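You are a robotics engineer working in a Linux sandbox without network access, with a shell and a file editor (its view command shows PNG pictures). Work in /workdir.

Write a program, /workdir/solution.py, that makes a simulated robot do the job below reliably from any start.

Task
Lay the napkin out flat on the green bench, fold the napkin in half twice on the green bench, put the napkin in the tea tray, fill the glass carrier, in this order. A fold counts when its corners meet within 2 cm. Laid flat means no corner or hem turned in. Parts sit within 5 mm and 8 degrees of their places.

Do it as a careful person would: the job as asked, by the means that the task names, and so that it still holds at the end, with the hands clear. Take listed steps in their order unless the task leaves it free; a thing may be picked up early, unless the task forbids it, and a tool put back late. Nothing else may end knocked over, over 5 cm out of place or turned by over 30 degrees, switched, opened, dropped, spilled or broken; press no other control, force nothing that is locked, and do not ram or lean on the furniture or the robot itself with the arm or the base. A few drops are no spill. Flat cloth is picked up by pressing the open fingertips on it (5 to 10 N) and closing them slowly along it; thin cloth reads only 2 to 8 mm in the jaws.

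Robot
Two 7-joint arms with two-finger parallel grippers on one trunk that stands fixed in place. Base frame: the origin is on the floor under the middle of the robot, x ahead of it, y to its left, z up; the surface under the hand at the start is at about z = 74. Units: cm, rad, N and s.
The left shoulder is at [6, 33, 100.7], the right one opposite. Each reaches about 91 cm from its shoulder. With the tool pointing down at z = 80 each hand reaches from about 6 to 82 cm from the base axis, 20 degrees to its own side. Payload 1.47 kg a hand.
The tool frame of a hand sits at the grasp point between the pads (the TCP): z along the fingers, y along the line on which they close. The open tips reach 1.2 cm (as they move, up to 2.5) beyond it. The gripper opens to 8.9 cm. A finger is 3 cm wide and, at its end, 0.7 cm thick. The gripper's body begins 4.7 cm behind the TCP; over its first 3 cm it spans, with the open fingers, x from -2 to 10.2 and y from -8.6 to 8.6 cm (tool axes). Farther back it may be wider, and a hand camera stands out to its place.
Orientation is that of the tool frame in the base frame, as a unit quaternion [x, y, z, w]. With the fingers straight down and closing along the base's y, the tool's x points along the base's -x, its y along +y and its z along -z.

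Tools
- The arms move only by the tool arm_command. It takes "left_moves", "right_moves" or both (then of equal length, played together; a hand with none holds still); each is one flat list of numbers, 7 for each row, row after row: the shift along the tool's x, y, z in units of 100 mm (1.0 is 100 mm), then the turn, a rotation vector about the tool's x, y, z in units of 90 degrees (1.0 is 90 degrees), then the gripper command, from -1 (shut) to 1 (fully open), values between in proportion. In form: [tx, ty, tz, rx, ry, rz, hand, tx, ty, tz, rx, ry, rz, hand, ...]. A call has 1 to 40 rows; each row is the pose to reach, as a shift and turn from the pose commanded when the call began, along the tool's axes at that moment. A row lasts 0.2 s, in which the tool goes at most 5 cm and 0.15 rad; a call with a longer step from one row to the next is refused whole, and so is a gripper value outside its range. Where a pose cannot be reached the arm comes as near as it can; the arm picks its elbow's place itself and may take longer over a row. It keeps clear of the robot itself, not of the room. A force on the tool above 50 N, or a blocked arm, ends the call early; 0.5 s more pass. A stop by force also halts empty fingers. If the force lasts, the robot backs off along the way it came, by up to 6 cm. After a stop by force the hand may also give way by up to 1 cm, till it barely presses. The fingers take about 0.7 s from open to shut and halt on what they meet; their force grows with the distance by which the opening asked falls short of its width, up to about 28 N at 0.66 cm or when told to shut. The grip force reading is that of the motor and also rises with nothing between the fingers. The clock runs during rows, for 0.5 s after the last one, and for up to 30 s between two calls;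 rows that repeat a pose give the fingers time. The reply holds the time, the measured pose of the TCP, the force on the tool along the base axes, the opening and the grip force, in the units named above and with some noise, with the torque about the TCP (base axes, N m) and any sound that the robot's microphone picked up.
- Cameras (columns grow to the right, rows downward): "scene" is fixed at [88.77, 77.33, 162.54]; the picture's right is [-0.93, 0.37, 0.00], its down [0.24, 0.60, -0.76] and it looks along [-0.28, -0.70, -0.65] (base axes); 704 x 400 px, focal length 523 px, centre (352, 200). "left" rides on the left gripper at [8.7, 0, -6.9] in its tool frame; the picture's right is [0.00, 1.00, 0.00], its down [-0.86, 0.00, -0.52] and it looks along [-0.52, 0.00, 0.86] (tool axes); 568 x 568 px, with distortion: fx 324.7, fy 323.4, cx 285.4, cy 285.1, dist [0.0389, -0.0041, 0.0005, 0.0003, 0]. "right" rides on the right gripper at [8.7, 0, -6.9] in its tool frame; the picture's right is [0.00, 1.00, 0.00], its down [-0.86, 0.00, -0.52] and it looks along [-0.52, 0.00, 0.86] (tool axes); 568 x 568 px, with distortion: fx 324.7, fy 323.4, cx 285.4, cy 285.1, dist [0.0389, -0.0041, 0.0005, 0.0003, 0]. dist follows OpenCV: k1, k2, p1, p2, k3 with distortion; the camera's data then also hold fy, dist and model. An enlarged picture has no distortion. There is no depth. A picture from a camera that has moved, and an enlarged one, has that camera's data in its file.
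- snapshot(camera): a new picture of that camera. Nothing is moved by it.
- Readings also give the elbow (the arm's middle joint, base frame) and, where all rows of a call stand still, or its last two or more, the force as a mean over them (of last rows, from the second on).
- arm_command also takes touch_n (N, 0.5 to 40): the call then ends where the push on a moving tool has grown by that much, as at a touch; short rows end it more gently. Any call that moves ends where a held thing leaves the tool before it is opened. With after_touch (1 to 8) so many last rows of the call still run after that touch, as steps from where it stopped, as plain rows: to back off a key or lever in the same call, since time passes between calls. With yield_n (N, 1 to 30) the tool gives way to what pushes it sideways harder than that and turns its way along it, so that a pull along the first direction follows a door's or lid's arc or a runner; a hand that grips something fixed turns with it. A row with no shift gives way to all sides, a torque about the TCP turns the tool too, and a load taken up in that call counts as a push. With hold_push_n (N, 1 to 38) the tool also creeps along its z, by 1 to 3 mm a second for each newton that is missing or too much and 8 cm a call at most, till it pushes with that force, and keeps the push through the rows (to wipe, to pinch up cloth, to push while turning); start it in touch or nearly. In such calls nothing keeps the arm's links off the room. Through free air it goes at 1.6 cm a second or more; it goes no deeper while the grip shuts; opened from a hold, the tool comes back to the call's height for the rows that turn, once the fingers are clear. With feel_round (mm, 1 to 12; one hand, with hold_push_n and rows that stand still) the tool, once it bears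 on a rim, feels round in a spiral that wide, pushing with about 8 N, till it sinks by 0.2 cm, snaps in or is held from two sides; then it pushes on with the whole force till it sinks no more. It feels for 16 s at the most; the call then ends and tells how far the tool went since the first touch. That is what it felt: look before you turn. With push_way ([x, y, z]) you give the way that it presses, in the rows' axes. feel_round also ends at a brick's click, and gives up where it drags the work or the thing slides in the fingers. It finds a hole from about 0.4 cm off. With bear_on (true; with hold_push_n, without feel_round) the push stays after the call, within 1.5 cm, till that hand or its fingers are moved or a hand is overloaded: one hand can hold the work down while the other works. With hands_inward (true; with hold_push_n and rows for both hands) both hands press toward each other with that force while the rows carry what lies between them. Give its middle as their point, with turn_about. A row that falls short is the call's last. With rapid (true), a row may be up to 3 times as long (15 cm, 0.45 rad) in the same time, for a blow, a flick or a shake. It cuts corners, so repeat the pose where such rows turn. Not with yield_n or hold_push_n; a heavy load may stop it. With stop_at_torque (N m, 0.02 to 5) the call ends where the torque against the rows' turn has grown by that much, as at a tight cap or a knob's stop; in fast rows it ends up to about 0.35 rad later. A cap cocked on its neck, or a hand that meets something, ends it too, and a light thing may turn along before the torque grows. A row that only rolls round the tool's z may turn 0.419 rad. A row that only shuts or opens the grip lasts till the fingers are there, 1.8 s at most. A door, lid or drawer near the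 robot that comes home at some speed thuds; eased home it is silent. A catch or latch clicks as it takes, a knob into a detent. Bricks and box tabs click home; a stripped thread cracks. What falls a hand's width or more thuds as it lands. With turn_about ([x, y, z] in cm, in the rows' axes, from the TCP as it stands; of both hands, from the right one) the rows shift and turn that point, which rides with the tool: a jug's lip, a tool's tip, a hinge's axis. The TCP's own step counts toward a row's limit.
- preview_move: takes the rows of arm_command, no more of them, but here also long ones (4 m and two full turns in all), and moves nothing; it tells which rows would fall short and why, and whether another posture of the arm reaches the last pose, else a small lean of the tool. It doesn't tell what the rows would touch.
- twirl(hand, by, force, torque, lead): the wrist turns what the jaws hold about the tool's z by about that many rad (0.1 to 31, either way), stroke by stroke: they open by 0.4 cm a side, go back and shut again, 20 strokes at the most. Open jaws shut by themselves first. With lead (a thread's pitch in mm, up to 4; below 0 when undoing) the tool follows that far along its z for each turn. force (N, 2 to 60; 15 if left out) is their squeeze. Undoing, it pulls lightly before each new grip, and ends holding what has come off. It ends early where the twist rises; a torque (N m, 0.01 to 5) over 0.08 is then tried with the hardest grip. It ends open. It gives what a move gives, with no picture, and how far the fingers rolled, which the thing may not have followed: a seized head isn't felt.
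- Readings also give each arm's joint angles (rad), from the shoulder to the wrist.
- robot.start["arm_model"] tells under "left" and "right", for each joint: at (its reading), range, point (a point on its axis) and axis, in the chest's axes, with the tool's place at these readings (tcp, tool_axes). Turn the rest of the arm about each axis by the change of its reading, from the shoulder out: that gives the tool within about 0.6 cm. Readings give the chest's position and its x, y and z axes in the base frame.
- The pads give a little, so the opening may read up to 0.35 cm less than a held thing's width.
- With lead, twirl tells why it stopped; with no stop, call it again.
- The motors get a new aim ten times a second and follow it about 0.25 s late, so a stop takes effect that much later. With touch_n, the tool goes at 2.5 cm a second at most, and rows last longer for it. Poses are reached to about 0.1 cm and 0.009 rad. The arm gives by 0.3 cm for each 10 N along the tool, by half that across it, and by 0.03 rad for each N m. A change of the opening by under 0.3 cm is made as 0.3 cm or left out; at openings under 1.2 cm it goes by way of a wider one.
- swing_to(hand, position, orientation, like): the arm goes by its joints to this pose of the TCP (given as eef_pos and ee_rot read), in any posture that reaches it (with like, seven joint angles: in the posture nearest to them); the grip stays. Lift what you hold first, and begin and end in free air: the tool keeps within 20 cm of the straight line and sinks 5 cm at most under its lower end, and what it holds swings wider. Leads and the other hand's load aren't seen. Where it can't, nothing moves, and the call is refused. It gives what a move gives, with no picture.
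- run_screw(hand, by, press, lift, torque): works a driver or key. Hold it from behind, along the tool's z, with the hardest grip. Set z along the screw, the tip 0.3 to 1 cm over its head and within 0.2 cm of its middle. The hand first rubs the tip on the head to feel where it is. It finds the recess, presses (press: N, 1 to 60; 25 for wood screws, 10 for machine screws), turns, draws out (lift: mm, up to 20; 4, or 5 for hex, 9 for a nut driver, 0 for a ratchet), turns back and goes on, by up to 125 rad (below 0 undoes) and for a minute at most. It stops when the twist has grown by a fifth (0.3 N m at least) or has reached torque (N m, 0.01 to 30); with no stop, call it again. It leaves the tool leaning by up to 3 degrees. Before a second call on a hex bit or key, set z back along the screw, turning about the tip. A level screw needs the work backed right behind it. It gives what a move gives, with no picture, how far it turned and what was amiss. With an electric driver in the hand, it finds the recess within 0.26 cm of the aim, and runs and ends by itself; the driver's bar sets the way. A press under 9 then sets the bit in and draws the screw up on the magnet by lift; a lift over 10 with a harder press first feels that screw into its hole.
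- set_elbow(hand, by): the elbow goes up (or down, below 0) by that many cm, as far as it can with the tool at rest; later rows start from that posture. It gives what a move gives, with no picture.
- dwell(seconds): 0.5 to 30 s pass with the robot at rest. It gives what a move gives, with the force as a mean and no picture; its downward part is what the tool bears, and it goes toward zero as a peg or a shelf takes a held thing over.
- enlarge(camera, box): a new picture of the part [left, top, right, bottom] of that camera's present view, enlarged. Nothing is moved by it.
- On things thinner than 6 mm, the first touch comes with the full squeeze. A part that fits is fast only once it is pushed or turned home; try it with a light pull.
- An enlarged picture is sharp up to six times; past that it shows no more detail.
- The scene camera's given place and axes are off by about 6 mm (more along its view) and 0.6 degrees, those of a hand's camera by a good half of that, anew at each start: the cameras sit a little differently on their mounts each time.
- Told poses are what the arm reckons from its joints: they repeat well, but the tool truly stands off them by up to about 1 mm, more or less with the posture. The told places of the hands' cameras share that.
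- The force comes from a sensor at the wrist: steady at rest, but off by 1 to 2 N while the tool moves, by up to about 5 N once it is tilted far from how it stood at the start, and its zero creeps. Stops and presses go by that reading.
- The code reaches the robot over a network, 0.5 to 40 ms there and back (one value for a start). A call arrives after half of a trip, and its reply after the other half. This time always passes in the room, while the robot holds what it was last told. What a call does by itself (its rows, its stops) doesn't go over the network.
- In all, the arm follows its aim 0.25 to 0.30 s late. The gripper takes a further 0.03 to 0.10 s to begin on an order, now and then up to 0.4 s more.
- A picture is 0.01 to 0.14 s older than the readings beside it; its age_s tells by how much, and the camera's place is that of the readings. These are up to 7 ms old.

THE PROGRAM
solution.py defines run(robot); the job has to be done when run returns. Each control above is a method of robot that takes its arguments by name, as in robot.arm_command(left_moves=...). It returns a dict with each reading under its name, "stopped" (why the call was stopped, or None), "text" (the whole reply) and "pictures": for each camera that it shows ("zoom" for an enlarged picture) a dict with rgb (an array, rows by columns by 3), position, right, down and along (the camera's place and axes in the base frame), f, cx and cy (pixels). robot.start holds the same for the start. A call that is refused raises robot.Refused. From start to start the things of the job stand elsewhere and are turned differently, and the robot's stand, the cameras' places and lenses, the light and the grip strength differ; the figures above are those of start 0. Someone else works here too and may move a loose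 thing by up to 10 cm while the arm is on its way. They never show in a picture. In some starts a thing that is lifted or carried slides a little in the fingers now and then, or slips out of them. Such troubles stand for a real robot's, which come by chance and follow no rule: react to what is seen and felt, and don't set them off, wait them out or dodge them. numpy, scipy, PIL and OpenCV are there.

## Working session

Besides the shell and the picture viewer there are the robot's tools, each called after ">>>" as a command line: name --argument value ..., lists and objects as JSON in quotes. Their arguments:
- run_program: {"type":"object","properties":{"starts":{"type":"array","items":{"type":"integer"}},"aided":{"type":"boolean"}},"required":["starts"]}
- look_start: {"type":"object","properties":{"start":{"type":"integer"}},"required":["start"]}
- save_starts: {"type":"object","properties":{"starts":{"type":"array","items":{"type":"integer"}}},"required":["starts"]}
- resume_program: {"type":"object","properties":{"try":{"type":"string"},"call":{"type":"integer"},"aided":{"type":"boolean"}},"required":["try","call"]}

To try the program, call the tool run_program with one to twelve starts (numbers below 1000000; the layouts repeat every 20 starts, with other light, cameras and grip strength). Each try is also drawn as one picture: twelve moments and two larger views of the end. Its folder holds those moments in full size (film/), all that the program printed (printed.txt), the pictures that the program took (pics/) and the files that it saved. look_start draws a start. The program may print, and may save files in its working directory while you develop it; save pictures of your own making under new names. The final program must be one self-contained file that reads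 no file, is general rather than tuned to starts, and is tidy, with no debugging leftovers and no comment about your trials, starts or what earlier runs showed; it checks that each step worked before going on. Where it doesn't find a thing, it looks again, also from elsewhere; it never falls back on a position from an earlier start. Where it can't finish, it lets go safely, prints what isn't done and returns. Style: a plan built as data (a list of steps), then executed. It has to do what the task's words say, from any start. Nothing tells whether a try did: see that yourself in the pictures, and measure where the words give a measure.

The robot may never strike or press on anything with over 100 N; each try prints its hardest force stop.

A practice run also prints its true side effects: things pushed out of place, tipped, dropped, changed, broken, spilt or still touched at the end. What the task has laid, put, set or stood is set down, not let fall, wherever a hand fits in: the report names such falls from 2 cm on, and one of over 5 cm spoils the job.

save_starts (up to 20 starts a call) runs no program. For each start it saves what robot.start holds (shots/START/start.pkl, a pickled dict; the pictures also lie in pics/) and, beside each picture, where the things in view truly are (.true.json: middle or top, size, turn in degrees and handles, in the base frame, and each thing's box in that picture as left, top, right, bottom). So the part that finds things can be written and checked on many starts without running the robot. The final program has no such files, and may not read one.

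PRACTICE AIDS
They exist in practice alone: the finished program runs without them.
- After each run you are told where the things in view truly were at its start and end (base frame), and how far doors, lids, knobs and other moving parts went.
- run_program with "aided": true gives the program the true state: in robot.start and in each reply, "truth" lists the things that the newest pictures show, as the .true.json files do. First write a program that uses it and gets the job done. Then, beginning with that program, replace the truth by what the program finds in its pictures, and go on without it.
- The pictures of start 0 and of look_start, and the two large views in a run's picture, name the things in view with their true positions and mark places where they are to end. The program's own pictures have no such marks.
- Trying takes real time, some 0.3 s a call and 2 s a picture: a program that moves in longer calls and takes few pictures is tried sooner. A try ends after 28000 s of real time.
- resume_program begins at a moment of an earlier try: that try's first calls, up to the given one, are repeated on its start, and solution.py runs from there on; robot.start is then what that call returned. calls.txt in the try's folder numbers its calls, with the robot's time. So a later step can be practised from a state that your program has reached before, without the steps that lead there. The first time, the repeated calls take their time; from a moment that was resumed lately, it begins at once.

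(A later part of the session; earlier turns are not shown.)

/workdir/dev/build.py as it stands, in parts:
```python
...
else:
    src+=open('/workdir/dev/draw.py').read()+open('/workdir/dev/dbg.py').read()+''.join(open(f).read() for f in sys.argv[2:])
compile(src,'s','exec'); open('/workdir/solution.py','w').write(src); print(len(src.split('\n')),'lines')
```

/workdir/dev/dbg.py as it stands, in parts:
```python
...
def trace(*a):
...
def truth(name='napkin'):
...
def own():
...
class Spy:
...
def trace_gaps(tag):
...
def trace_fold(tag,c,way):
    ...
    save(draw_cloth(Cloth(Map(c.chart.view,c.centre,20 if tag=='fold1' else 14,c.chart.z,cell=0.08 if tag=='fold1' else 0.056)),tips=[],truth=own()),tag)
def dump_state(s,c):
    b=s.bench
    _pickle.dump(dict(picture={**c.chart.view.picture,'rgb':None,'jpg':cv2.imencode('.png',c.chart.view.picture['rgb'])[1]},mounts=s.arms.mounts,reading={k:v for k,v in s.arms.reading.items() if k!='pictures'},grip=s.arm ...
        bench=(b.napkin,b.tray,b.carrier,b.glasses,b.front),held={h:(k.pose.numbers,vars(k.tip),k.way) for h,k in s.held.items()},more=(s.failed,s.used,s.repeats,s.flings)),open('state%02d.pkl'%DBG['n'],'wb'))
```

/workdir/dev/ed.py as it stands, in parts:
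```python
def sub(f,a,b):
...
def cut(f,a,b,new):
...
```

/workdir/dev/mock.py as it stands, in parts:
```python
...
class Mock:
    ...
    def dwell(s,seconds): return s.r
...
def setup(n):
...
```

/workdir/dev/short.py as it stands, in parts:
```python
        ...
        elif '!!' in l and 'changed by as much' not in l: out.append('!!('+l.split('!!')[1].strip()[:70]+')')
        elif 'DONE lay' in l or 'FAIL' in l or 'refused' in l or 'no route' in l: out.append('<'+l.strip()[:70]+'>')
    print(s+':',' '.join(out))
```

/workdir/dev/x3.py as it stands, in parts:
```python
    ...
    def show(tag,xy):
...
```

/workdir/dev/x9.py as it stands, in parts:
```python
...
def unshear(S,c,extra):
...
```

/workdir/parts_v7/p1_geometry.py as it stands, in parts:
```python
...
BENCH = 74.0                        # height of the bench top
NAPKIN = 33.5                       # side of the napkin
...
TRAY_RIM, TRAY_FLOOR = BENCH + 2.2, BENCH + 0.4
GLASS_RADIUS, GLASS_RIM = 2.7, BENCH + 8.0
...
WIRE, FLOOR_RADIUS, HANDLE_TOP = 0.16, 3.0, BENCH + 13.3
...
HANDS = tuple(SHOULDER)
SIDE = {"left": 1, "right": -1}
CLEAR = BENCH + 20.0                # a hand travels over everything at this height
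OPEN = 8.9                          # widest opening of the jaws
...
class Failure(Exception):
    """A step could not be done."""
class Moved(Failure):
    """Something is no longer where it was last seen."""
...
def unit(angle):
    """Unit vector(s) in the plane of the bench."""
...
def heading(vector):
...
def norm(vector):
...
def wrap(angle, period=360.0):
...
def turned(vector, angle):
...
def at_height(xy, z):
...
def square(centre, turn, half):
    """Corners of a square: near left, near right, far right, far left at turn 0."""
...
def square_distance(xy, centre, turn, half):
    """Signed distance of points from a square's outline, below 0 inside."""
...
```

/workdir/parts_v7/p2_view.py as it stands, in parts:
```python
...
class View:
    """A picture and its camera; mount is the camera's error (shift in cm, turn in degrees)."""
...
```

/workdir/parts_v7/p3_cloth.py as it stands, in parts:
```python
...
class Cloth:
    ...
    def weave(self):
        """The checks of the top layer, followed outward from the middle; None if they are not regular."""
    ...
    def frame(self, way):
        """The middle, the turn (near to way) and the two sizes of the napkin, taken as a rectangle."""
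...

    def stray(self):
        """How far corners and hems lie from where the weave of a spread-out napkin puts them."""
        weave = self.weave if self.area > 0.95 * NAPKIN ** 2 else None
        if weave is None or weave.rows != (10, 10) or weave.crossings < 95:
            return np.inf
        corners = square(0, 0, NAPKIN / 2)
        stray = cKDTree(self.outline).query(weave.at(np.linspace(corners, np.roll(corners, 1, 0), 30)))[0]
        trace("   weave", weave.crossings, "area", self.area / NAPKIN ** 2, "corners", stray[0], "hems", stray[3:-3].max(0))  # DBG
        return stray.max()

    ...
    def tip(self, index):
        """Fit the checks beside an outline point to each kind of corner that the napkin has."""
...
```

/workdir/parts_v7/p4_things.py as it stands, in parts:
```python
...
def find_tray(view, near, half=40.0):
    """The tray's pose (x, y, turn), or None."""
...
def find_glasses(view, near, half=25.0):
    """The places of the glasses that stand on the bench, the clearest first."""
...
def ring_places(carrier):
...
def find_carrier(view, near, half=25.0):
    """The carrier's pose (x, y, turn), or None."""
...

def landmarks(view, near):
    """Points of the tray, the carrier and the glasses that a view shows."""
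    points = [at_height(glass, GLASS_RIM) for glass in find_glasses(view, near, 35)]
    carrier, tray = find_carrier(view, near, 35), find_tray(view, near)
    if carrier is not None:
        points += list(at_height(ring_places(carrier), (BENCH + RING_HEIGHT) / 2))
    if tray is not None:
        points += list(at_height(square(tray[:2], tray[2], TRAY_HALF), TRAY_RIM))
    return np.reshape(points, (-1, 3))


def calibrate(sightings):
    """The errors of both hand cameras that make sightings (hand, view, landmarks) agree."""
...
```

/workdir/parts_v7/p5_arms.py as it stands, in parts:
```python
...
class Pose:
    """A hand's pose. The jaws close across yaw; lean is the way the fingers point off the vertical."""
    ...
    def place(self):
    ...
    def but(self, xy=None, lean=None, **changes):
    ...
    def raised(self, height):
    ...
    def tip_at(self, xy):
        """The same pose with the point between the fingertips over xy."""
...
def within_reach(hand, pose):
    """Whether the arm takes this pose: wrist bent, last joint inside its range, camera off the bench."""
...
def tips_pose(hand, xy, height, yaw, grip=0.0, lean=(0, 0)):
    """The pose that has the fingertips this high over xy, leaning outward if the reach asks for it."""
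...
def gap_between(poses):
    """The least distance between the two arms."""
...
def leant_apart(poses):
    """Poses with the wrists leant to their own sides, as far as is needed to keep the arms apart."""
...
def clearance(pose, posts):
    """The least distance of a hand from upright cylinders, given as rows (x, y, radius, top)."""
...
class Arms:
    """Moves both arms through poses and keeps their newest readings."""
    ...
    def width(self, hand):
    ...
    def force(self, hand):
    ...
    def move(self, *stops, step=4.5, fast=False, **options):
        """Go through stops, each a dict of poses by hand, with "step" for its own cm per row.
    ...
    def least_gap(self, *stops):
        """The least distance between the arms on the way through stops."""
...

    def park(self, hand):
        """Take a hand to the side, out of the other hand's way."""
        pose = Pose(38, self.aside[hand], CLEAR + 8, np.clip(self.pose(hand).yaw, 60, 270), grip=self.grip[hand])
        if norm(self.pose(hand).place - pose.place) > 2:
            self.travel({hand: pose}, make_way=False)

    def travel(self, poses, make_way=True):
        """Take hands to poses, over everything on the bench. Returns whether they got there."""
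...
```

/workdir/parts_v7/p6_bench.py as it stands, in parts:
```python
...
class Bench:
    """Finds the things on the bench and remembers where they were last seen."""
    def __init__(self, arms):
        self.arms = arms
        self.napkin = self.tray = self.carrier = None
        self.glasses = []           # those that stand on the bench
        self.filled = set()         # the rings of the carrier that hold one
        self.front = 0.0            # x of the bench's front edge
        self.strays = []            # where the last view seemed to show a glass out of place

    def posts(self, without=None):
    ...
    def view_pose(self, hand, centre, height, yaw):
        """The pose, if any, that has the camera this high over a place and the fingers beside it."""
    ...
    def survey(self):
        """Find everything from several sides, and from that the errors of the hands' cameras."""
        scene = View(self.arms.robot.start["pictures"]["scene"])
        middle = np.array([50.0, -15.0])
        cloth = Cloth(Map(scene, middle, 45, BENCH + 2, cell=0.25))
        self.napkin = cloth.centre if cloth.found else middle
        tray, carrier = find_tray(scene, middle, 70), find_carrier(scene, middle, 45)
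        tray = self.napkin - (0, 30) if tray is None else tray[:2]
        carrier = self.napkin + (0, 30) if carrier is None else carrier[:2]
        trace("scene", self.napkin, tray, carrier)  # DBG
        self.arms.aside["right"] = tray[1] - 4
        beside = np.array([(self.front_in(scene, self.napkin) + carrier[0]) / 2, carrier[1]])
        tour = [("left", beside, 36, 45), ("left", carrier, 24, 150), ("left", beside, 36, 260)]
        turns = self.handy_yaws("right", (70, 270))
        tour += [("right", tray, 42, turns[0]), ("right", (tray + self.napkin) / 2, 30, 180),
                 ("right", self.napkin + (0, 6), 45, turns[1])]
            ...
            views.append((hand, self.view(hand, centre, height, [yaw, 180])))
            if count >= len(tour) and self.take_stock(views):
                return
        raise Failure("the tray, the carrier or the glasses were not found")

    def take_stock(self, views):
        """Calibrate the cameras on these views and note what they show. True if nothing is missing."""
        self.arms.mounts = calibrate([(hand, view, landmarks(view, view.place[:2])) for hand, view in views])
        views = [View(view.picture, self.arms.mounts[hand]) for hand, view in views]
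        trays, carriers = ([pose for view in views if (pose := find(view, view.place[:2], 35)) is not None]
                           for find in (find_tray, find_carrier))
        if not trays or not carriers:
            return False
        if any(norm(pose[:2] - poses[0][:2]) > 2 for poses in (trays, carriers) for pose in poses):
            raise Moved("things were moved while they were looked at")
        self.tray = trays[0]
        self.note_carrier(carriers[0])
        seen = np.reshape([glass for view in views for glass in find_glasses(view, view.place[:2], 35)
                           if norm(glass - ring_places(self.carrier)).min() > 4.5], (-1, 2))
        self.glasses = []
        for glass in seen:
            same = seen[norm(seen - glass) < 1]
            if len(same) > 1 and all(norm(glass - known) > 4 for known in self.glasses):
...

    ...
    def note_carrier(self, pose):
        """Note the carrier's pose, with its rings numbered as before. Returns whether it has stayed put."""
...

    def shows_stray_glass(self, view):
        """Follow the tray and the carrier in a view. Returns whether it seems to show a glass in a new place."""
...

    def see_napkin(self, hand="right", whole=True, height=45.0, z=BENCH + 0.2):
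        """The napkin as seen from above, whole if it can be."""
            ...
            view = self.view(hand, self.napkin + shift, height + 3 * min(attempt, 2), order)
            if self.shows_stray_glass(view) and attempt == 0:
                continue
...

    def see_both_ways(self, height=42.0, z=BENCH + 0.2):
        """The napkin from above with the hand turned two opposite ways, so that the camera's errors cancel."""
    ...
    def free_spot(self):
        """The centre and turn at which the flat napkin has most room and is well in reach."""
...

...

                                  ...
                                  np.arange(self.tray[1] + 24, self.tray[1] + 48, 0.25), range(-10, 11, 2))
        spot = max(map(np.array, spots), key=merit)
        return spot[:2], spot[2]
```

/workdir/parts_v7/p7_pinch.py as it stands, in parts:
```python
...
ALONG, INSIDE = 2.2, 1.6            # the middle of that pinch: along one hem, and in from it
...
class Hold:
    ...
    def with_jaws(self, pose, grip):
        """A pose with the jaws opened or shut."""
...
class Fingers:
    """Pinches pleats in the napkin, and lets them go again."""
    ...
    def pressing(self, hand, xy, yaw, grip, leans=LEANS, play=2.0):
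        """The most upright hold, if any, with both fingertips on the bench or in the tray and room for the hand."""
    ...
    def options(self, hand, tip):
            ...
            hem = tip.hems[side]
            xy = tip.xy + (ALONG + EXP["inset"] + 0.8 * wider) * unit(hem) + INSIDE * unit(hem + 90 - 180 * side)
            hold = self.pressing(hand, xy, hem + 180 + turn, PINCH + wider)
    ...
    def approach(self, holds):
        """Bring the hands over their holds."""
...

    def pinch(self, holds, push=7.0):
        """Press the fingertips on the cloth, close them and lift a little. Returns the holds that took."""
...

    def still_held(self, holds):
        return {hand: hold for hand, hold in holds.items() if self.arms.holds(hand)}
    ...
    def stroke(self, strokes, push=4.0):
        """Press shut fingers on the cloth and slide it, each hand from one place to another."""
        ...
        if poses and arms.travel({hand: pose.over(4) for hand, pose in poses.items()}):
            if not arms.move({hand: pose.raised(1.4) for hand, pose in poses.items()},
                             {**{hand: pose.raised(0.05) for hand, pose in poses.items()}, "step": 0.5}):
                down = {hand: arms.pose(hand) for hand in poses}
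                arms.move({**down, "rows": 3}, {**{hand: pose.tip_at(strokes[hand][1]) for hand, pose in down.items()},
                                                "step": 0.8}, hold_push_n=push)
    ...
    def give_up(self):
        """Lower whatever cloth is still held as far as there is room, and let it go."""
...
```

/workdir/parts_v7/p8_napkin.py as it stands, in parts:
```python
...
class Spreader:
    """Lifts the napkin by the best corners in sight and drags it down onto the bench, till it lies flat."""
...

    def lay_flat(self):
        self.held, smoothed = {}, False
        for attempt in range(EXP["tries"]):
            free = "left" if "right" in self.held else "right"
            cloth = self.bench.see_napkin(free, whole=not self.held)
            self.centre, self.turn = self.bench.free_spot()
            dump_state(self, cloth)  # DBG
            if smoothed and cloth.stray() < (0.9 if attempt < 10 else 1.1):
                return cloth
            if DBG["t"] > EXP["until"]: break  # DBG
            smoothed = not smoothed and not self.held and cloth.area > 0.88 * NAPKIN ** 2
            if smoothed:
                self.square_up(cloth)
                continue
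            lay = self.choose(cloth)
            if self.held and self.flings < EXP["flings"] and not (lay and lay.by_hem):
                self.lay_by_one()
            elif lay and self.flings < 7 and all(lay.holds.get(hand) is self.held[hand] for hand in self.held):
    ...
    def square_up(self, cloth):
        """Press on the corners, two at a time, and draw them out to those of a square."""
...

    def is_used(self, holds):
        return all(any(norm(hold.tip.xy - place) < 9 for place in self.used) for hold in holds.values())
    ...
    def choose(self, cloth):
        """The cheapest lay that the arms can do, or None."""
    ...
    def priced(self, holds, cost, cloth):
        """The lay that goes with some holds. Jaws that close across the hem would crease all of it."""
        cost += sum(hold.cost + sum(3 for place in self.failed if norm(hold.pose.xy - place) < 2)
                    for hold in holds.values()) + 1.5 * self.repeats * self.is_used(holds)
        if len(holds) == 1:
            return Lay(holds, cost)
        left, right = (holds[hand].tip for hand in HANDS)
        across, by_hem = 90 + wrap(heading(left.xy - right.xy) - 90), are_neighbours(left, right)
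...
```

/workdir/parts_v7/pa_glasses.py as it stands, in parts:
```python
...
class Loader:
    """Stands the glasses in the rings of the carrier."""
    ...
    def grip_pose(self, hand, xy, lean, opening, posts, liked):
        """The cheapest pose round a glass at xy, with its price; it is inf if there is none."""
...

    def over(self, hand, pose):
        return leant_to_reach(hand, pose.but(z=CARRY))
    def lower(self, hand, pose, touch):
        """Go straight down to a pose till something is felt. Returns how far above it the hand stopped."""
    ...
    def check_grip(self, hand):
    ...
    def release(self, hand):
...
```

```bash
cd /workdir; cp -r parts parts_v8; cat > parts/p9_fold.py <<'E'
# ---------------------------------------------------------------- folding the napkin and moving it
RUN = 23.0          # length of the drag that lays a fold down
FOLD_PINCH = 3.6    # opening of the jaws for the first fold; more layers take the widest


def are_workable(poses):
    return all(within_reach(*entry) for entry in poses.items()) and gap_between(poses) > 4.2


class Folder:
    """Folds the napkin by lifting it at its middle line and drawing it down with both halves trailing."""

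    def __init__(self, arms, bench):
        self.arms, self.bench, self.fingers = arms, bench, Fingers(arms, bench)
        self.way = None             # heading from the napkin's middle to its newest fold

    def take(self, holds, pinch):
        if not self.fingers.approach(holds):
            raise Failure("the hands did not get over the napkin")
        if len(pinch(holds)) < len(holds):
            raise Failure("the pinch did not take")

    def carry(self, *stops, step):
        if self.arms.move(*stops, step=step) or not all(self.arms.holds(hand) for hand in stops[0]):
            raise Failure("the napkin slipped from the fingers or caught on something")

    def drape_poses(self, holds, middle, way, height):
        """The poses of two hands that hold a fold across a way, with its middle at a place and height."""
        left, right = (holds[hand].pose.tip[:2] for hand in HANDS)
        turn = wrap(way - 90 - heading(left - right))
        half = (norm(left - right) / 2 - 0.15) * unit(way - 90)
        return {hand: tips_pose(hand, middle + SIDE[hand] * half, height, hold.pose.yaw + turn, 0.0,
                                turned(hold.pose.lean, turn)) for hand, hold in holds.items()}

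    def runway(self, holds, wish, way, width):
        """The place nearest to a wish at which a drag along a way can end, with room for cloth and hands."""
        posts, pleat = self.bench.posts(), holds["left"].pose.grip / 2
        axes, best = unit(way + np.array([0, 90])), (np.inf, None)
        for shift in sorted(itertools.product(np.arange(-8, 9), np.arange(-3, 3.1, 0.5)), key=norm):
            end = wish + shift @ axes
            local = np.abs((posts[:, :2] - end) @ axes.T + ((RUN - pleat) / 2, 0)) - ((RUN + pleat) / 2 + 1, width / 2)
            room = (norm(np.maximum(local, 0)) + np.minimum(local.max(1), 0) - posts[:, 2]).min()
            cost = 0.1 * norm(shift) + max(0.0, 1.0 - room)
            if cost >= best[0]:
                continue
            low = [self.drape_poses(holds, end + ahead * unit(way), way, 0.4) for ahead in (-4, 0, pleat + 0.5)]
            room = min(clearance(pose.but(grip=3.0), posts) for stop in low for pose in stop.values())
            cost += 3 * max(0.0, 1.0 - room)
            high = self.drape_poses(holds, end - RUN * unit(way), way, NAPKIN / 2 - pleat + 3)
            if cost < best[0] and room > 0.2 and all(map(are_workable, low + [high])):
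                best = (cost, end)
        trace("   runway", best, wish)  # DBG
        return best[1]

    def drape(self, holds, end, way):
        """Let the napkin hang from its pleats, then draw it down toward end, flat enough to sweep the hems back."""
        arms, pleat = self.arms, holds["left"].pose.grip / 2
        left, right = (holds[hand].pose.tip[:2] for hand in HANDS)
        hang = NAPKIN / 2 - pleat
        self.carry(self.drape_poses(holds, (left + right) / 2, heading(left - right) + 90, hang + 3),
                   self.drape_poses(holds, end - RUN * unit(way), way, hang + 3), step=3.5)
        arms.reading = arms.robot.dwell(seconds=1.0)
        trace_gaps("   hung way %.0f" % way)  # DBG
        self.carry(*(self.drape_poses(holds, end - rest * unit(way), way, height) for rest, height
                     in ((RUN - 1, hang + 1.2), (12, hang - 2.3), (0, 0.6))), step=2.0)
        trace_gaps("   landed")  # DBG
        self.lay_over(way, pleat)
        self.way, self.bench.napkin = way, end - (NAPKIN / 4 - pleat) * unit(way)

    def lay_over(self, way, pleat):
        """Open the jaws a little, push the standing pleats over forward and press them down."""
        poses = {hand: self.arms.pose(hand) for hand in HANDS}
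        opened = {hand: pose.but(grip=3.0).over(0.35).tip_at(pose.tip[:2]) for hand, pose in poses.items()}

        def shifted(ahead, up):
            return {hand: pose.but(xy=pose.xy + ahead * unit(way), z=pose.z + up) for hand, pose in opened.items()}

        self.arms.move({**opened, "rows": 3}, shifted(0.5, 0.6 * pleat), shifted(1.5 + 0.6 * pleat, 0.45 * pleat),
                       shifted(1.5 + 0.7 * pleat, 0.1), step=0.9)
        self.arms.move(shifted(1.5 + 0.7 * pleat, 5.0))
        self.arms.withdraw()

    def fold_once(self):
        weaves = [cloth.weave for cloth in self.bench.see_both_ways()]
        weaves = [weave for weave in weaves if weave and weave.rows == (10, 10)]
        trace("   weaves", [(w.crossings, w.at((0, 0))) for w in weaves])  # DBG
        if not weaves:
            raise Failure("the napkin does not lie smooth")
        centre, turn = self.bench.free_spot()
        for inside in (2.5, 3.5, 4.5):
            holds = {}
            for hand in HANDS:
                points = [(ahead + EXP["shift1"], SIDE[hand] * (NAPKIN / 2 - inside)) for ahead in (-3, 0, 3)]
                near, middle, far = np.mean([weave.at(points) for weave in weaves], 0)
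                holds[hand] = self.fingers.pressing(hand, middle, heading(far - near) + 180 - 90 * SIDE[hand],
                                                    FOLD_PINCH, play=0.0)
            if None not in holds.values():
                end = self.runway(holds, centre - 14 * unit(turn), turn + 180, NAPKIN)
                if end is not None:
                    self.take(holds, self.fingers.pinch)
                    return self.drape(holds, end, turn + 180)
        raise Failure("there is no room for the first fold")

    def fold_again(self):
        cloths = self.bench.see_both_ways(36, BENCH + 0.4)
        dump_views("strip", cloths, self.way)  # DBG
        at_fold, at_hems = (np.mean([cloth.middle_of_side(self.way + turn) for cloth in cloths], 0)
                            for turn in (0, 180))
        turn = np.mean([cloth.frame(self.way)[1] for cloth in cloths])
        back = EXP["shift2"] * unit(turn - 90)
        trace("   sides", at_fold, at_hems, turn)  # DBG
        for lean in (28, 31, 34):
            holds = {"left": self.fingers.pressing("left", at_fold - 2.4 * unit(turn) + back, turn - 180, OPEN, [lean], 0),
                     "right": self.fingers.pressing("right", at_hems + EXP["hem2"] * unit(turn) + back, turn, OPEN, [0], 0)}
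            if None not in holds.values() and are_workable({hand: hold.pose for hand, hold in holds.items()}):
                middle = np.mean([hold.pose.tip[:2] for hold in holds.values()], 0)
                end = self.runway(holds, middle + 7 * unit(turn + 90), turn + 90, NAPKIN / 2 + 2)
                if end is not None:
                    self.take(holds, self.fingers.gather)
                    return self.drape(holds, end, turn + 90)
        raise Failure("there is no room for the second fold")

    def put_in_tray(self):
        """Gather the folded napkin beside its fold, draw it down into the tray and smooth it there."""
        arms, tray = self.arms, self.bench.tray
        cloths = self.bench.see_both_ways(32, BENCH + 0.6)
        dump_views("stack", cloths, self.way)  # DBG
        middle, turn, size = (np.mean(values, 0) for values in zip(*(cloth.frame(self.way) for cloth in cloths)))
        offset = (size[0] / 2 - 1.6 - OPEN / 2) * unit(turn) + EXP["aside3"] * unit(turn + 90)
        hold = self.fingers.pressing("right", middle + offset, turn - 90, OPEN, play=0.0)
        if hold is None:
            raise Failure("there is no room to take the folded napkin")
        hold.way = turn     # the finger nearer to the corners stays where it is, so that they stay together
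        self.take({"right": hold}, self.fingers.gather)
        swing = wrap(tray[2] - turn, 90)
        start, way = arms.pose("right"), turn + swing
        end = tray[:2] + turned(offset, swing) - OPEN / 2 * unit(way)

        def at(ahead, height, grip=0.0):
            return {"right": tips_pose("right", end + ahead * unit(way), TRAY_FLOOR - BENCH + height,
                                       hold.pose.yaw + swing, grip)}

        self.carry(*({"right": start.but(xy=start.xy - back * unit(turn)).over(height)}
                     for back, height in ((2, 4), (4, 10))), step=2.0)
        trace_gaps("   up")  # DBG
        self.carry(at(-9, 9.5), step=3.0)
        self.carry(at(-4.5, 4.6), at(0, 0.8), step=1.0)
        trace_gaps("   landed")  # DBG
        arms.move(*({**at(grip / 2, height, grip), "rows": 2} for grip, height
                    in ((0, 0.55), (2.2, 0.3), (4.5, 0.15), (6.7, 0.1), (OPEN, 0.1), (OPEN, 0.1))))
        trace("   ironed", arms.force("right"), arms.pose("right").z)  # DBG
        arms.move(at(OPEN / 2, 5, OPEN), step=2.0)
        self.way, self.bench.napkin = way, tray[:2]


E
python3 - <<'E'
exec(open('/workdir/dev/ed.py').read())
# cloth
sub('parts/p3_cloth.py','''    def stray(self):''','''    def middle_of_side(self, way):
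        """The middle of that side of the napkin which faces a way."""
        middle, turn, size = self.frame(way)
        axes = unit(turn + np.array([0, 90]))
        local = (self.outline - middle) @ axes.T
        ends = local[np.abs(local[:, 0] - size[0] / 2 + 4.5) < 2, 1]
        aside = (np.median(ends[ends > 0]) + np.median(ends[ends < 0])) / 2
        return middle + (np.median(local[(local[:, 0] > 0) & (np.abs(local[:, 1] - aside) < 4), 0]), aside) @ axes

    def stray(self):''')
# arms
sub('parts/p5_arms.py','''    def park(self, hand):''','''    def withdraw(self):
        """Raise both hands, after drawing the left one out from under the right arm if it is there."""
        left, right = (self.pose(hand) for hand in HANDS)
        for aside in range(0, 24, 4):
            stops = [{"left": left.but(y=left.y + aside, z=left.z + aside / 3), "right": right.raised(aside / 2)}]
            stops.append(leant_apart({hand: pose.but(z=CLEAR) for hand, pose in stops[0].items()}))
            if gap_between(stops[1]) > 6 and norm(stops[1]["left"].lean - left.lean) < 9:
                break
        self.move(*stops, fast=True)

    def park(self, hand):''')
# fingers
cut('parts/p7_pinch.py','    def pinch(self, holds','    def still_held','''    def touch_down(self, poses, thickness=0.05):
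        """Set the fingertips on the cloth. Returns the poses that the hands then have, or None."""
        if self.arms.move({hand: pose.raised(1.4) for hand, pose in poses.items()},
                          {**{hand: pose.raised(thickness) for hand, pose in poses.items()}, "step": 0.5}):
            return None
        return {hand: self.arms.pose(hand) for hand in poses}

    def pinch(self, holds):
        """Press the fingertips on the cloth, close them and lift a little. Returns the holds that took."""
        arms, down = self.arms, self.touch_down({hand: hold.pose for hand, hold in holds.items()})
        if down:
            shut = {hand: holds[hand].with_jaws(pose, 0.0) for hand, pose in down.items()}
            arms.move({**down, "rows": 3}, {**shut, "rows": 4}, hold_push_n=7)
        arms.move({hand: arms.pose(hand).raised(2.5) for hand in holds}, step=1.5)
        trace("   lifted", [arms.width(h) for h in holds])  # DBG
        weak = {hand: arms.pose(hand).but(grip=2.0) for hand in holds if arms.holds(hand) and arms.width(hand) < 0.1}
        if weak:
            arms.move({**weak, "rows": 2})
        return self.still_held(holds)

    def gather(self, holds):
        """Pinch several layers at once. The jaws shut off the bench, or they would squeeze the lowest one out."""
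        arms, down = self.arms, self.touch_down({hand: hold.pose for hand, hold in holds.items()}, 0.25)
        if down:
            near = {hand: holds[hand].with_jaws(pose, 1.8) for hand, pose in down.items()}
            arms.move({**down, "rows": 3}, {**near, "rows": 6}, hold_push_n=EXP["push2"])
            trace_gaps("   gathered %s" % [arms.width(h) for h in holds])  # DBG
            free = {hand: arms.pose(hand).raised(0.5) for hand in holds}
            arms.move(free, {hand: pose.but(grip=0.0) for hand, pose in free.items()})
            trace_gaps("   shut %s" % [arms.width(h) for h in holds])  # DBG
        return self.still_held(holds)

''')
sub('parts/p7_pinch.py','''            if not arms.move({hand: pose.raised(1.4) for hand, pose in poses.items()},
                             {**{hand: pose.raised(0.05) for hand, pose in poses.items()}, "step": 0.5}):
                down = {hand: arms.pose(hand) for hand in poses}
''','''            down = self.touch_down(poses)
            if down:
''')
sub('parts/p7_pinch.py','''(ALONG + EXP["inset"] + 0.8 * wider)''','''(ALONG + 0.8 * wider)''')
# spreader
cut('parts/p8_napkin.py','    def lay_flat(self):','            lay = self.choose(cloth)','''    def lay_flat(self):
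        self.held, smoothed, strokes = {}, False, 0
        for attempt in range(60):
            free = "left" if "right" in self.held else "right"
            cloth = self.bench.see_napkin(free, whole=not self.held)
            self.centre, self.turn = self.bench.free_spot()
            if smoothed and cloth.stray() < (0.9 if attempt < 14 else 1.1):
                strokes += 1
                if strokes > 2 or not self.unshear(cloth):
                    return
                continue
            if DBG["t"] > EXP["until"]: break  # DBG
            smoothed = not smoothed and not self.held and cloth.area > 0.88 * NAPKIN ** 2
            if smoothed:
                self.square_up(cloth)
                continue
''')
sub('parts/p8_napkin.py','''self.flings < EXP["flings"] and''','''self.flings < 2 and''')
sub('parts/p8_napkin.py','''    def is_used(self, holds):''','''    def unshear(self, cloth):
        """Draw out the shorter diagonal of a napkin that lies askew, as it would fold askew. False if it doesn't."""
        corners = cloth.weave.at(square(0, 0, NAPKIN / 2))
        skew = norm(corners[0] - corners[2]) - norm(corners[1] - corners[3])
        trace("   skew", skew)  # DBG
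        if abs(skew) < EXP["skew"]:
            return False
        ways = unit(heading(corners - corners.mean(0)))
        starts = corners - 4.5 * ways
        self.fingers.stroke({hand: (starts[end], starts[end] + (abs(skew) / 4 + 0.6) * ways[end])
                             for hand, end in zip(HANDS, (3, 1) if skew > 0 else (0, 2))}, 6)
        return True

    def is_used(self, holds):''')
sub('parts/p8_napkin.py','''        cost += sum(hold.cost + sum(3 for place in self.failed if norm(hold.pose.xy - place) < 2)
                    for hold in holds.values()) + 1.5 * self.repeats * self.is_used(holds)
''','''        cost += sum(hold.cost + sum(3 for place in self.failed if norm(hold.pose.xy - place) < 2)
                    for hold in holds.values())
        # If a hem did not get the napkin open, it may be a fold that only looks like one.
        cost += (1.5 if cloth.area > 0.93 * NAPKIN ** 2 else 5.0) * self.repeats * self.is_used(holds)
''')
# bench
cut('parts/p6_bench.py','    def take_stock(self, views):','        seen = np.reshape(','''    def take_stock(self, views):
        """Calibrate the cameras on these views and note what they show. True if nothing is missing."""
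        trays, carriers = ([find(view, view.place[:2], 35) for _, view in views] for find in (find_tray, find_carrier))
        trays, carriers = borne_out(trays), borne_out(carriers)
        if trays is None or carriers is None:
            return False
        self.arms.mounts = calibrate([(hand, view, landmarks(view, tray, carrier))
                                      for (hand, view), tray, carrier in zip(views, trays, carriers)])
        views = [View(view.picture, self.arms.mounts[hand]) for hand, view in views]
        trays, carriers = ([pose for view, rough in zip(views, roughs) if rough is not None
                            and (pose := find(view, rough[:2], 25)) is not None]
                           for find, roughs in ((find_tray, trays), (find_carrier, carriers)))
        if not trays or not carriers:
            return False
        self.tray = trays[0]
        self.note_carrier(carriers[0])
''')
sub('parts/p6_bench.py','''            if count >= len(tour) and self.take_stock(views):
                return
''','''            if count >= len(tour) and self.take_stock(views):
                self.known = True
                return
''')
sub('parts/p6_bench.py','''        self.strays = []            # where the last view seemed to show a glass out of place
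''','''        self.strays = []            # where the last view seemed to show a thing out of place
        self.known = False          # whether all this is up to date
''')
cut('parts/p6_bench.py','    def shows_stray_glass(self, view):','    def see_napkin','''    def shows_stray(self, view):
        """Follow the tray in a view. Returns whether it seems to show a glass or the carrier in a new place."""
        near = view.place[:2]
        tray, carrier = find_tray(view, near), find_carrier(view, near, 35)
        if tray is not None and norm(tray[:2] - self.tray[:2]) > 0.6:
            trace("   tray now", tray, self.tray)  # DBG
            self.tray = tray
        known, before = np.vstack([*self.glasses, ring_places(self.carrier)]), self.strays
        # Seen aslant, the foot of a glass can pass for its mouth.
        self.strays = [glass for glass in find_glasses(view, near, 35)
                       if 1.5 + 0.2 * norm(glass - near) < norm(glass - known).min() < 12]
        if carrier is not None and 1.5 < norm(carrier[:2] - self.carrier[:2]) < 15:
            self.strays.append(carrier[:2])
        if self.strays: trace("   strays", self.strays, near)  # DBG
        if any(norm(place - other) < 1.5 for place in self.strays for other in before):
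            raise Moved("a glass or the carrier has been moved")
        return bool(self.strays)

''')
sub('parts/p6_bench.py','self.shows_stray_glass(view)','self.shows_stray(view)')
sub('parts/p6_bench.py','''        spot = max(map(np.array, spots), key=merit)
''','''        spot = max(map(np.array, spots), key=merit)
''')
cut('parts/p4_things.py','def landmarks(view, near):','    if carrier is not None:','''def borne_out(poses):
    """Sightings of a thing, with None for those that differ from the newest; None if that stands alone."""
    newest = next((pose for pose in reversed(poses) if pose is not None), None)
    poses = [pose if pose is not None and norm(pose[:2] - newest[:2]) < 2.5 else None for pose in poses]
    return poses if sum(pose is not None for pose in poses) > 1 else None


def landmarks(view, tray, carrier):
    """Points of the tray, the carrier and the glasses that a view shows."""
    points = [at_height(glass, GLASS_RIM) for glass in find_glasses(view, view.place[:2], 35)]
''')
# glasses: making room
sub('parts/pa_glasses.py','''    def over(self, hand, pose):''','''    def make_room(self):
        """Set the carrier or a glass farther off if it leaves the napkin no room to lie flat."""
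        bench = self.bench
        for _ in range(4):
            centre, turn = bench.free_spot()
            rooms = [square_distance(places, centre, turn, NAPKIN / 2).min() - FLOOR_RADIUS
                     for places in (ring_places(bench.carrier), *bench.glasses)]
            trace("rooms", rooms)  # DBG
            if min(rooms) > 0.3:
                return
            if np.argmin(rooms) == 0:
                self.shift_carrier(centre)
            else:
                self.shift_glass(bench.glasses[np.argmin(rooms) - 1])

    def shift_carrier(self, centre):
        """Lift the carrier by its handle, set it down farther from a place and look where it stands."""
        arms, bench, carrier = self.arms, self.bench, self.bench.carrier
        glasses, rings = np.reshape(bench.glasses, (-1, 2)), ring_places(carrier)
        shift = max(8 * unit(np.arange(30, 121, 10)), key=lambda shift: 0.2 * shift[1]
                    + min(11.0, norm(rings[:, None] + shift - glasses).min(initial=11.0)))
        pose = Pose(*carrier[:2], HANDLE_TOP - 0.3, 90 + wrap(carrier[2], 90), grip=6.0)
        if not arms.travel({"left": pose.raised(8)}) or self.lower("left", pose, 4) > 0.4:
            raise Moved("the hand did not get round the carrier's handle")
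        pose = pose.but(grip=0.0)
        arms.move({"left": pose})
        trace("   handle", arms.width("left"), shift)  # DBG
        if arms.holds("left"):
            goal = pose.but(xy=pose.xy + shift)
            arms.move({"left": pose.raised(0.6)}, {"left": goal.raised(0.6)}, {"left": goal.raised(-0.1)},
                      step=0.5, touch_n=8)
        self.release("left")
        seen = find_carrier(bench.view("left", carrier[:2] + shift, 28, [150, 90]), carrier[:2] + shift, 20)
        trace("   carrier", seen)  # DBG
        if seen is None:
            raise Moved("the carrier is not where it was set down")
        bench.note_carrier(seen)

    def shift_glass(self, glass):
        """Stand a glass on the nearest free place beyond the others."""
        arms, bench = self.arms, self.bench
        posts = bench.posts(glass)
        places = [place for shift in itertools.product(range(-12, 13, 3), range(8, 40, 3))
                  if (place := glass + shift)[0] > max(32.0, bench.front + 6)
                  and (norm(posts[:, :2] - place) - posts[:, 2]).min() > 8]
        price, pose = self.grip_pose("left", glass, 0, 7.2, posts, 90)
        if pose is None or not places:
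            raise Failure("a glass stands in the napkin's way")
        goal = pose.but(xy=min(places, key=lambda place: norm(place - glass)), z=pose.z - 0.5, grip=0.0)
        self.take("left", glass, pose)
        if not arms.travel({"left": self.over("left", goal)}) or self.lower("left", goal, 3) > 2.8:
            raise Failure("a glass could not be set aside")
        self.check_grip("left")
        self.release("left")
        bench.glasses.append(goal.xy)

    def over(self, hand, pose):''')
E
cat > parts/pb_plan.py <<'E'
# ---------------------------------------------------------------- the plan
@dataclass
class Step:
    """A part of the job. Its check returns what is amiss, if anything."""
    name: str
    act: object
    check: object = None
    back_to: str = None     # the step to begin again with when it goes wrong; by default itself
    tries: int = 3


def make_plan(spreader, folder, loader):
    room = "make room for the napkin"
    return [Step(room, loader.make_room),
            Step("lay the napkin out flat", spreader.lay_flat, None, room),
            Step("fold the napkin in half", folder.fold_once, folder.check_strip, room, EXP["tries"]),
            Step("fold the napkin in half again", folder.fold_again, folder.check_square, room, EXP["tries"]),
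            Step("put the napkin in the tray", folder.put_in_tray, folder.check_in_tray, room, EXP["tries"]),
            *(Step(f"stand glass {number} in the carrier", loader.load_glass) for number in (1, 2, 3, 4))]


def execute(plan, bench, let_go):
    """Do the steps in order, going back where one fails. Returns what is not done."""
    names, amiss, index = [step.name for step in plan], {}, 0
    while index < len(plan):
        step = plan[index]
        try:
            if not bench.known:
                bench.survey()
            step.act()
            amiss[step.name], stuck = step.check and step.check(), False
        except (Failure, bench.arms.robot.Refused) as failure:
            amiss[step.name], stuck = str(failure), True
            let_go()
            bench.known &= not isinstance(failure, Moved)
        print(f"{step.name}: {amiss[step.name] or 'done'}")
        trace("STEP", step.name, ":", amiss[step.name])  # DBG
        step.tries -= bool(amiss[step.name])
        if DBG["t"] > EXP["until"] and index < 5: step.tries = 0  # DBG
        if amiss[step.name] and step.tries > 0:
            index = names.index(step.back_to or step.name)
        elif stuck:
            break
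        else:
            index += 1
    return [name for name in names[:index] if amiss[name]] + names[index:]


def run(robot):
    arms = Arms(robot)
    bench = Bench(arms)
    spreader, folder, loader = Spreader(arms, bench), Folder(arms, bench), Loader(arms, bench)

    def let_go():
        loader.give_up()
        spreader.fingers.give_up()

    undone = execute(make_plan(spreader, folder, loader), bench, let_go)
    for hand in HANDS:
        arms.park(hand)
    print("Not done: " + "; ".join(undone) if undone else "The job is done.")
E
python3 - <<'E'
exec(open('/workdir/dev/ed.py').read())
s=open('/workdir/parts/p9_fold.py').read().rstrip()+'''

    def misfit(self, sizes, height, z):
        """By how much the napkin is larger or smaller than it would be if its edges met."""
        cloth = self.bench.see_napkin(height=height, z=z)
        trace_fold("fold1" if sizes[1] > 20 else "fold2" if z < BENCH + 0.8 else "tray", cloth, self.way)  # DBG
        return np.abs(cloth.frame(self.way)[2] - sizes).max()

    def check_strip(self):
        return "its edges do not meet" if self.misfit((17.0, 33.7), 36, BENCH + 0.4) > 1.3 else None

    def check_square(self):
        return "its edges do not meet" if self.misfit((17.2, 17.2), 30, BENCH + 0.6) > 1.5 else None

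    def check_in_tray(self):
        return "its edges do not meet" if self.misfit((16.8, 17.2), 30, TRAY_FLOOR + 0.6) > 2.0 else None


'''
open('/workdir/parts/p9_fold.py','w').write(s)
s=open('/workdir/dev/dbg.py').read()
s=s[:s.index('def dump_state')]+'''def dump_views(tag,cloths,way):
    DBG['v']=DBG.get('v',0)+1
    _pickle.dump(dict(tag=tag,way=way,t=DBG['t'],own=own(),truth=truth(),views=[({**c.chart.view.picture,'rgb':cv2.imencode('.png',c.chart.view.picture['rgb'])[1]},c.chart.view.place,c.chart.view.axes,c.centre,c.chart.z) for c in cloths]),open('views%02d_%s.pkl'%(DBG['v'],tag),'wb'))
'''
open('/workdir/dev/dbg.py','w').write(s)
E
cat > dev/x10.py <<'E'
import os,random
EXP=dict(tries=9,until=560,shift1=0.0,shift2=0.0,hem2=1.0,push2=10,aside3=1.5,skew=0.6)
def run(robot):
    v=int(os.getcwd().split('start')[-1]); robot=Spy(robot); rnd=random.Random(v)
    arms=Arms(robot); bench=Bench(arms); S=Spreader(arms,bench); F=Folder(arms,bench); L=Loader(arms,bench); fails=0
    while fails<8 and DBG['t']<EXP['until']:
        try:
            if not bench.known: bench.survey()
            EXP.update(hem2=rnd.choice([0.8,1.4]),push2=rnd.choice([8,10]),aside3=rnd.choice([1.0,2.5])); trace('EXP',EXP)
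            L.make_room(); S.lay_flat(); trace('DONE lay_flat'); trace('FLAT',0,own().tolist())
            F.fold_once(); trace('CHECK',F.check_strip())
            F.fold_again(); trace('CHECK',F.check_square())
            C=own()
            if norm(C[:,None]-C).max()<4:
                F.put_in_tray(); trace('CHECK',F.check_in_tray())
                dump_views('tray',bench.see_both_ways(30,TRAY_FLOOR+0.6),F.way)
            else: dump_views('stack',bench.see_both_ways(32,BENCH+0.6),F.way)
            if DBG['t']>EXP['until']-130: break
        except Failure as e:
            trace('FAIL',e); fails+=1; L.give_up(); S.fingers.give_up(); S.held={}
            if isinstance(e,Moved): bench.known=False
E
python3 dev/build.py dev dev/x10.py; cat dev/t9.py
```

```text
1988 lines
exec(open('/workdir/dev/mock.py').read())
for n in range(20):
    r,arms,b=setup(n); F=Folder(arms,b); QUIET[0]=True
    c,t=b.free_spot(); F.way=t+180
    mid=c-12*unit(t)+8.4*unit(t)
    class C:
        def frame(s,way): return mid,t+180,np.array([16.7,33.5])
    b.see_both_ways=lambda *a:[C(),C()]; b.see_napkin=lambda **k:None
    trace_fold=lambda *a:None
    arms.aside['right']=b.tray[1]-4
    out=[]; arms.park("left"); arms.travel({"right":b.view_pose("right",mid,36,270)})
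    op=F.pinch
    def pinch(*a):
        h=op(*a); out.append({k:(v.pose.numbers[[0,1,3,4,5]].round()) for k,v in h.items()}); out.append(round(gap_between({k:v.pose for k,v in h.items()}),1)); return h
    F.pinch=pinch
    orw=F.runway
    def rw(h):
        e,w=orw(h); out.append(((e-b.tray[:2]).round(),w,round(wrap(b.tray[2],90)+270))); p=F.drape_poses(h,e,w,0.6,8); out.append({k:v.lean.round() for k,v in p.items()}); out.append(round(gap_between(p),1)); return e,w
    F.runway=rw
    EXP['open2']=8.2
    try: F.fold_again()
    except Failure as e: out.append(e)
    print(n,c.round(),t,*out)
```

```bash
cd /workdir; cat > dev/t11.py <<'E'
exec(open('/workdir/dev/mock.py').read())
import time
trace_gaps=trace_fold=dump_views=lambda *a:None
def trace(*a):
    if 'runway' in a[0] or 'no route' in a[0]: print('   ',*a)
class W:
    rows=(10,10); crossings=100
    def __init__(s,c,t): s.c,s.t=c,t
    def at(s,p): return s.c+np.array(p)@unit(s.t+np.array([0,90]))
class C:
    def __init__(s,mid,turn,size): s.m,s.t,s.s=mid,turn,np.array(size); s.weave=W(mid,turn)
    def frame(s,way): return s.m,s.t,s.s
    def middle_of_side(s,way): return s.m+s.s[0]/2*unit(way)
for n in map(int,sys.argv[1].split(',')) if len(sys.argv)>1 else range(20):
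    r,arms,b=setup(n); F=Folder(arms,b); c,t=b.free_spot(); arms.aside['right']=b.tray[1]-4; print(n,c,t); t0=time.time()
    def look(cl): 
        arms.park('left'); b.view_pose('right',cl.m,36,270) and arms.travel({"right":b.view_pose("right",cl.m,36,270)}); b.see_both_ways=lambda *a:[cl,cl]
    om=arms.move; worst=[9,9]
    def move(*stops,**k):
        for s in stops:
            for h in HANDS:
                if h in s and s[h].z<90: worst[0]=min(worst[0],clearance(s[h],b.posts()))
        worst[1]=min(worst[1],arms.least_gap(*[{h:s[h] for h in HANDS if h in s} for s in stops])); return om(*stops,**k)
    arms.move=move
    try:
        look(C(c,t,(33.5,33.5))); F.fold_once(); print('    worst',np.round(worst,1)); worst[:]=9,9
        look(C(b.napkin,F.way,(17,33.5))); F.fold_again(); print('    worst',np.round(worst,1),arms.pose('left').lean); worst[:]=9,9
        look(C(b.napkin,F.way,(17,17))); F.put_in_tray(); print('    worst',np.round(worst,1),arms.pose('right').lean,'%.0fs'%(time.time()-t0))
    except Failure as e: print('    FAIL',e)
E
python3 dev/t11.py 2>&1 | sed 's/np.float64//g; s/array//g' | cut -c1-170
```

```text
0 [ 50.05 -19.4 ] 0.0
       runway ((0.19999999999999946), ([ 36.05, -18.9 ])) [ 36.05 -19.4 ]
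    worst [1.5 5.8]
       runway ((0.1), ([ 43.33, -26.9 ])) [ 43.33 -25.9 ]
    worst [2.2 1. ] [28. -4.]
    worst [2.5 9. ] [-0.  0.] 2s
1 [ 50.05 -14.  ] 8.0
       runway ((0.0), ([ 36.19, -15.95])) [ 36.19 -15.95]
    worst [2.3 5.8]
       runway ((0.0), ([ 44.36, -21.87])) [ 44.36 -21.87]
    worst [4.2 0.1] [27.73 -0.1 ]
    worst [2.5 9. ] [0. 0.] 2s
2 [ 48.75 -13.35] 6.0
       runway ((0.05), ([ 34.77, -14.32])) [ 34.83 -14.81]
    worst [1.6 5.8]
       runway ((0.1), ([ 42.85, -21.51])) [ 42.74 -20.52]
    worst [2.4 1.4] [27.85 -5.07]
    worst [2.5 9. ] [0. 0.] 2s
3 [ 48.75 -20.45] 0.0
       runway ((0.0), ([ 34.75, -20.45])) [ 34.75 -20.45]
    worst [2.9 5.8]
       runway ((0.0), ([ 42.03, -27.45])) [ 42.03 -27.45]
    worst [5.  0.7] [28. -4.]
    worst [2.5 9. ] [-0.  0.] 1s
4 [ 48.75 -24.85] 0.0
       runway ((0.0), ([ 34.75, -24.85])) [ 34.75 -24.85]
    worst [2.6 5.8]
       runway ((0.0), ([ 42.03, -31.85])) [ 42.03 -31.85]
      (out of model reach) left [ 34.21 -36.47  77.12   0.    28.     0.     3.  ]
      (out of model reach) left [ 34.21 -36.47  82.02   0.    28.     0.     3.  ]
    worst [ 5.  -0.8] [28. -8.]
    worst [2.5 9. ] [ 0. -0.] 2s
5 [ 48.75 -14.75] 0.0
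       runway ((0.0), ([ 34.75, -14.75])) [ 34.75 -14.75]
    worst [3.3 5.8]
       runway ((0.0), ([ 42.03, -21.75])) [ 42.03 -21.75]
    worst [4.8 2.7] [28. -4.]
    worst [2.5 9. ] [-0.  0.] 1s
6 [ 50.05 -29.55] 0.0
       runway ((0.0), ([ 36.05, -29.55])) [ 36.05 -29.55]
    worst [2.6 5.8]
       runway ((0.36055512754639896), ([ 40.33, -34.55])) [ 43.33 -36.55]
      (out of model reach) left [ 32.48 -39.09  77.17   0.    28.76  -1.85   3.  ]
      (out of model reach) left [ 32.48 -39.09  82.07   0.    28.76  -1.85   3.  ]
    worst [ 6.7 -2.1] [28.76 -5.85]
    worst [2.5 9. ] [-0.  0.] 3s
7 [ 48.75 -27.7 ] 0.0
       runway ((0.6343012609020258), ([ 40.75, -27.7 ])) [ 34.75 -27.7 ]
    worst [1.3 5.8]
    FAIL there is no room for the second fold
8 [ 48.75 -19.45] 0.0
       runway ((0.18323392577950698), ([ 34.75, -18.95])) [ 34.75 -19.45]
    worst [1.5 5.8]
       runway ((0.1), ([ 42.03, -26.95])) [ 42.03 -25.95]
    worst [2.4 1.2] [28. -4.]
    worst [2.5 9. ] [-0.  0.] 1s
9 [ 48.75 -24.15] 0.0
       runway ((0.05), ([ 34.75, -23.65])) [ 34.75 -24.15]
    worst [1.8 5.8]
       runway ((0.0), ([ 42.03, -30.65])) [ 42.03 -30.65]
      (out of model reach) left [ 34.21 -35.27  77.12   0.    28.    -0.     3.  ]
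      (out of model reach) left [ 34.21 -35.27  82.02   0.    28.    -0.     3.  ]
    worst [ 3.2 -0.4] [28. -8.]
    worst [2.5 9. ] [-0. -0.] 1s
10 [ 48.75 -14.65] 0.0
       runway ((0.05), ([ 34.75, -14.15])) [ 34.75 -14.65]
    worst [2.5 5.8]
       runway ((0.0), ([ 42.03, -21.15])) [ 42.03 -21.15]
    worst [4.9 2.9] [28. -4.]
    worst [2.5 9. ] [ 0. -0.] 1s
11 [ 50.05 -16.95] 0.0
       runway ((0.2475373069120145), ([ 34.05, -16.45])) [ 36.05 -16.95]
    worst [1.7 5.8]
       runway ((0.1), ([ 41.33, -24.45])) [ 41.33 -23.45]
    worst [4.5 2.2] [28. -8.]
    worst [2.5 9. ] [ 0. -0.] 1s
12 [ 50.05 -14.9 ] 0.0
       runway ((0.0), ([ 36.05, -14.9 ])) [ 36.05 -14.9 ]
    worst [2.7 5.8]
       runway ((0.0), ([ 43.33, -21.9 ])) [ 43.33 -21.9 ]
    worst [5.3 2.4] [28. -8.]
    worst [2.5 9. ] [-0. -0.] 1s
13 [ 48.75 -14.35] 0.0
       runway ((0.0), ([ 34.75, -14.35])) [ 34.75 -14.35]
    worst [2.5 5.8]
       runway ((0.0), ([ 42.03, -21.35])) [ 42.03 -21.35]
    worst [3.6 2.9] [28. -4.]
    worst [2.5 9. ] [ 0. -0.] 1s
14 [ 50.25 -27.05] 0.0
       runway ((0.30000000000000004), ([ 39.25, -27.05])) [ 36.25 -27.05]
    worst [1.  5.8]
       runway ((1.4701562118716436), ([ 44.03, -32.05])) [ 46.53 -34.05]
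      (out of model reach) left [ 36.21 -36.66  77.12   0.    28.     0.     3.  ]
      (out of model reach) left [ 36.21 -36.66  82.02   0.    28.     0.     3.  ]
    worst [ 5. -2.] [28. -8.]
    worst [2.5 9. ] [ 0. -0.] 3s
15 [ 51.75 -14.05] -2.0
       runway ((0.0), ([ 37.76, -13.56])) [ 37.76 -13.56]
    worst [1.6 5.8]
       runway ((0.0), ([ 44.78, -20.81])) [ 44.78 -20.81]
    worst [4.3 3. ] [27.98 -8.98]
    worst [2.5 9. ] [ 0. -0.] 1s
16 [ 50.05 -13.35] -2.0
       runway ((0.012044920390784641), ([ 36.06, -12.86])) [ 36.06 -12.86]
    worst [2.  5.8]
       runway ((0.0), ([ 43.08, -20.11])) [ 43.08 -20.11]
    worst [3.4 3.6] [27.98 -8.98]
    worst [2.5 9. ] [ 0. -0.] 1s
17 [ 48.75 -12.95] 0.0
       runway ((0.5886279697658728), ([ 33.75, -12.45])) [ 34.75 -12.95]
    worst [1.  5.8]
       runway ((0.1), ([ 41.03, -20.45])) [ 41.03 -19.45]
    worst [3.3 3.6] [28. -4.]
    worst [2.5 9. ] [ 0. -0.] 1s
18 [ 50.05 -15.4 ] 0.0
       runway ((0.0), ([ 36.05, -15.4 ])) [ 36.05 -15.4 ]
    worst [2.5 5.8]
       runway ((0.0), ([ 43.33, -22.4 ])) [ 43.33 -22.4 ]
    worst [4.2 2.2] [28. -8.]
    worst [2.5 9. ] [ 0. -0.] 1s
19 [ 48.75 -31.7 ] 0.0
       runway ((0.0), ([ 34.75, -31.7 ])) [ 34.75 -31.7 ]
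    worst [3.5 5.8]
       runway ((2.047213595499955), ([ 40.03, -34.7 ])) [ 42.03 -38.7 ]
      (out of model reach) left [ 32.18 -39.24  77.17   0.    28.75  -1.85   3.  ]
      (out of model reach) left [ 32.18 -39.24  82.07   0.    28.75  -1.85   3.  ]
    worst [ 8.3 -2.2] [28.75 -5.85]
    worst [2.5 9. ] [0. 0.] 4s
```

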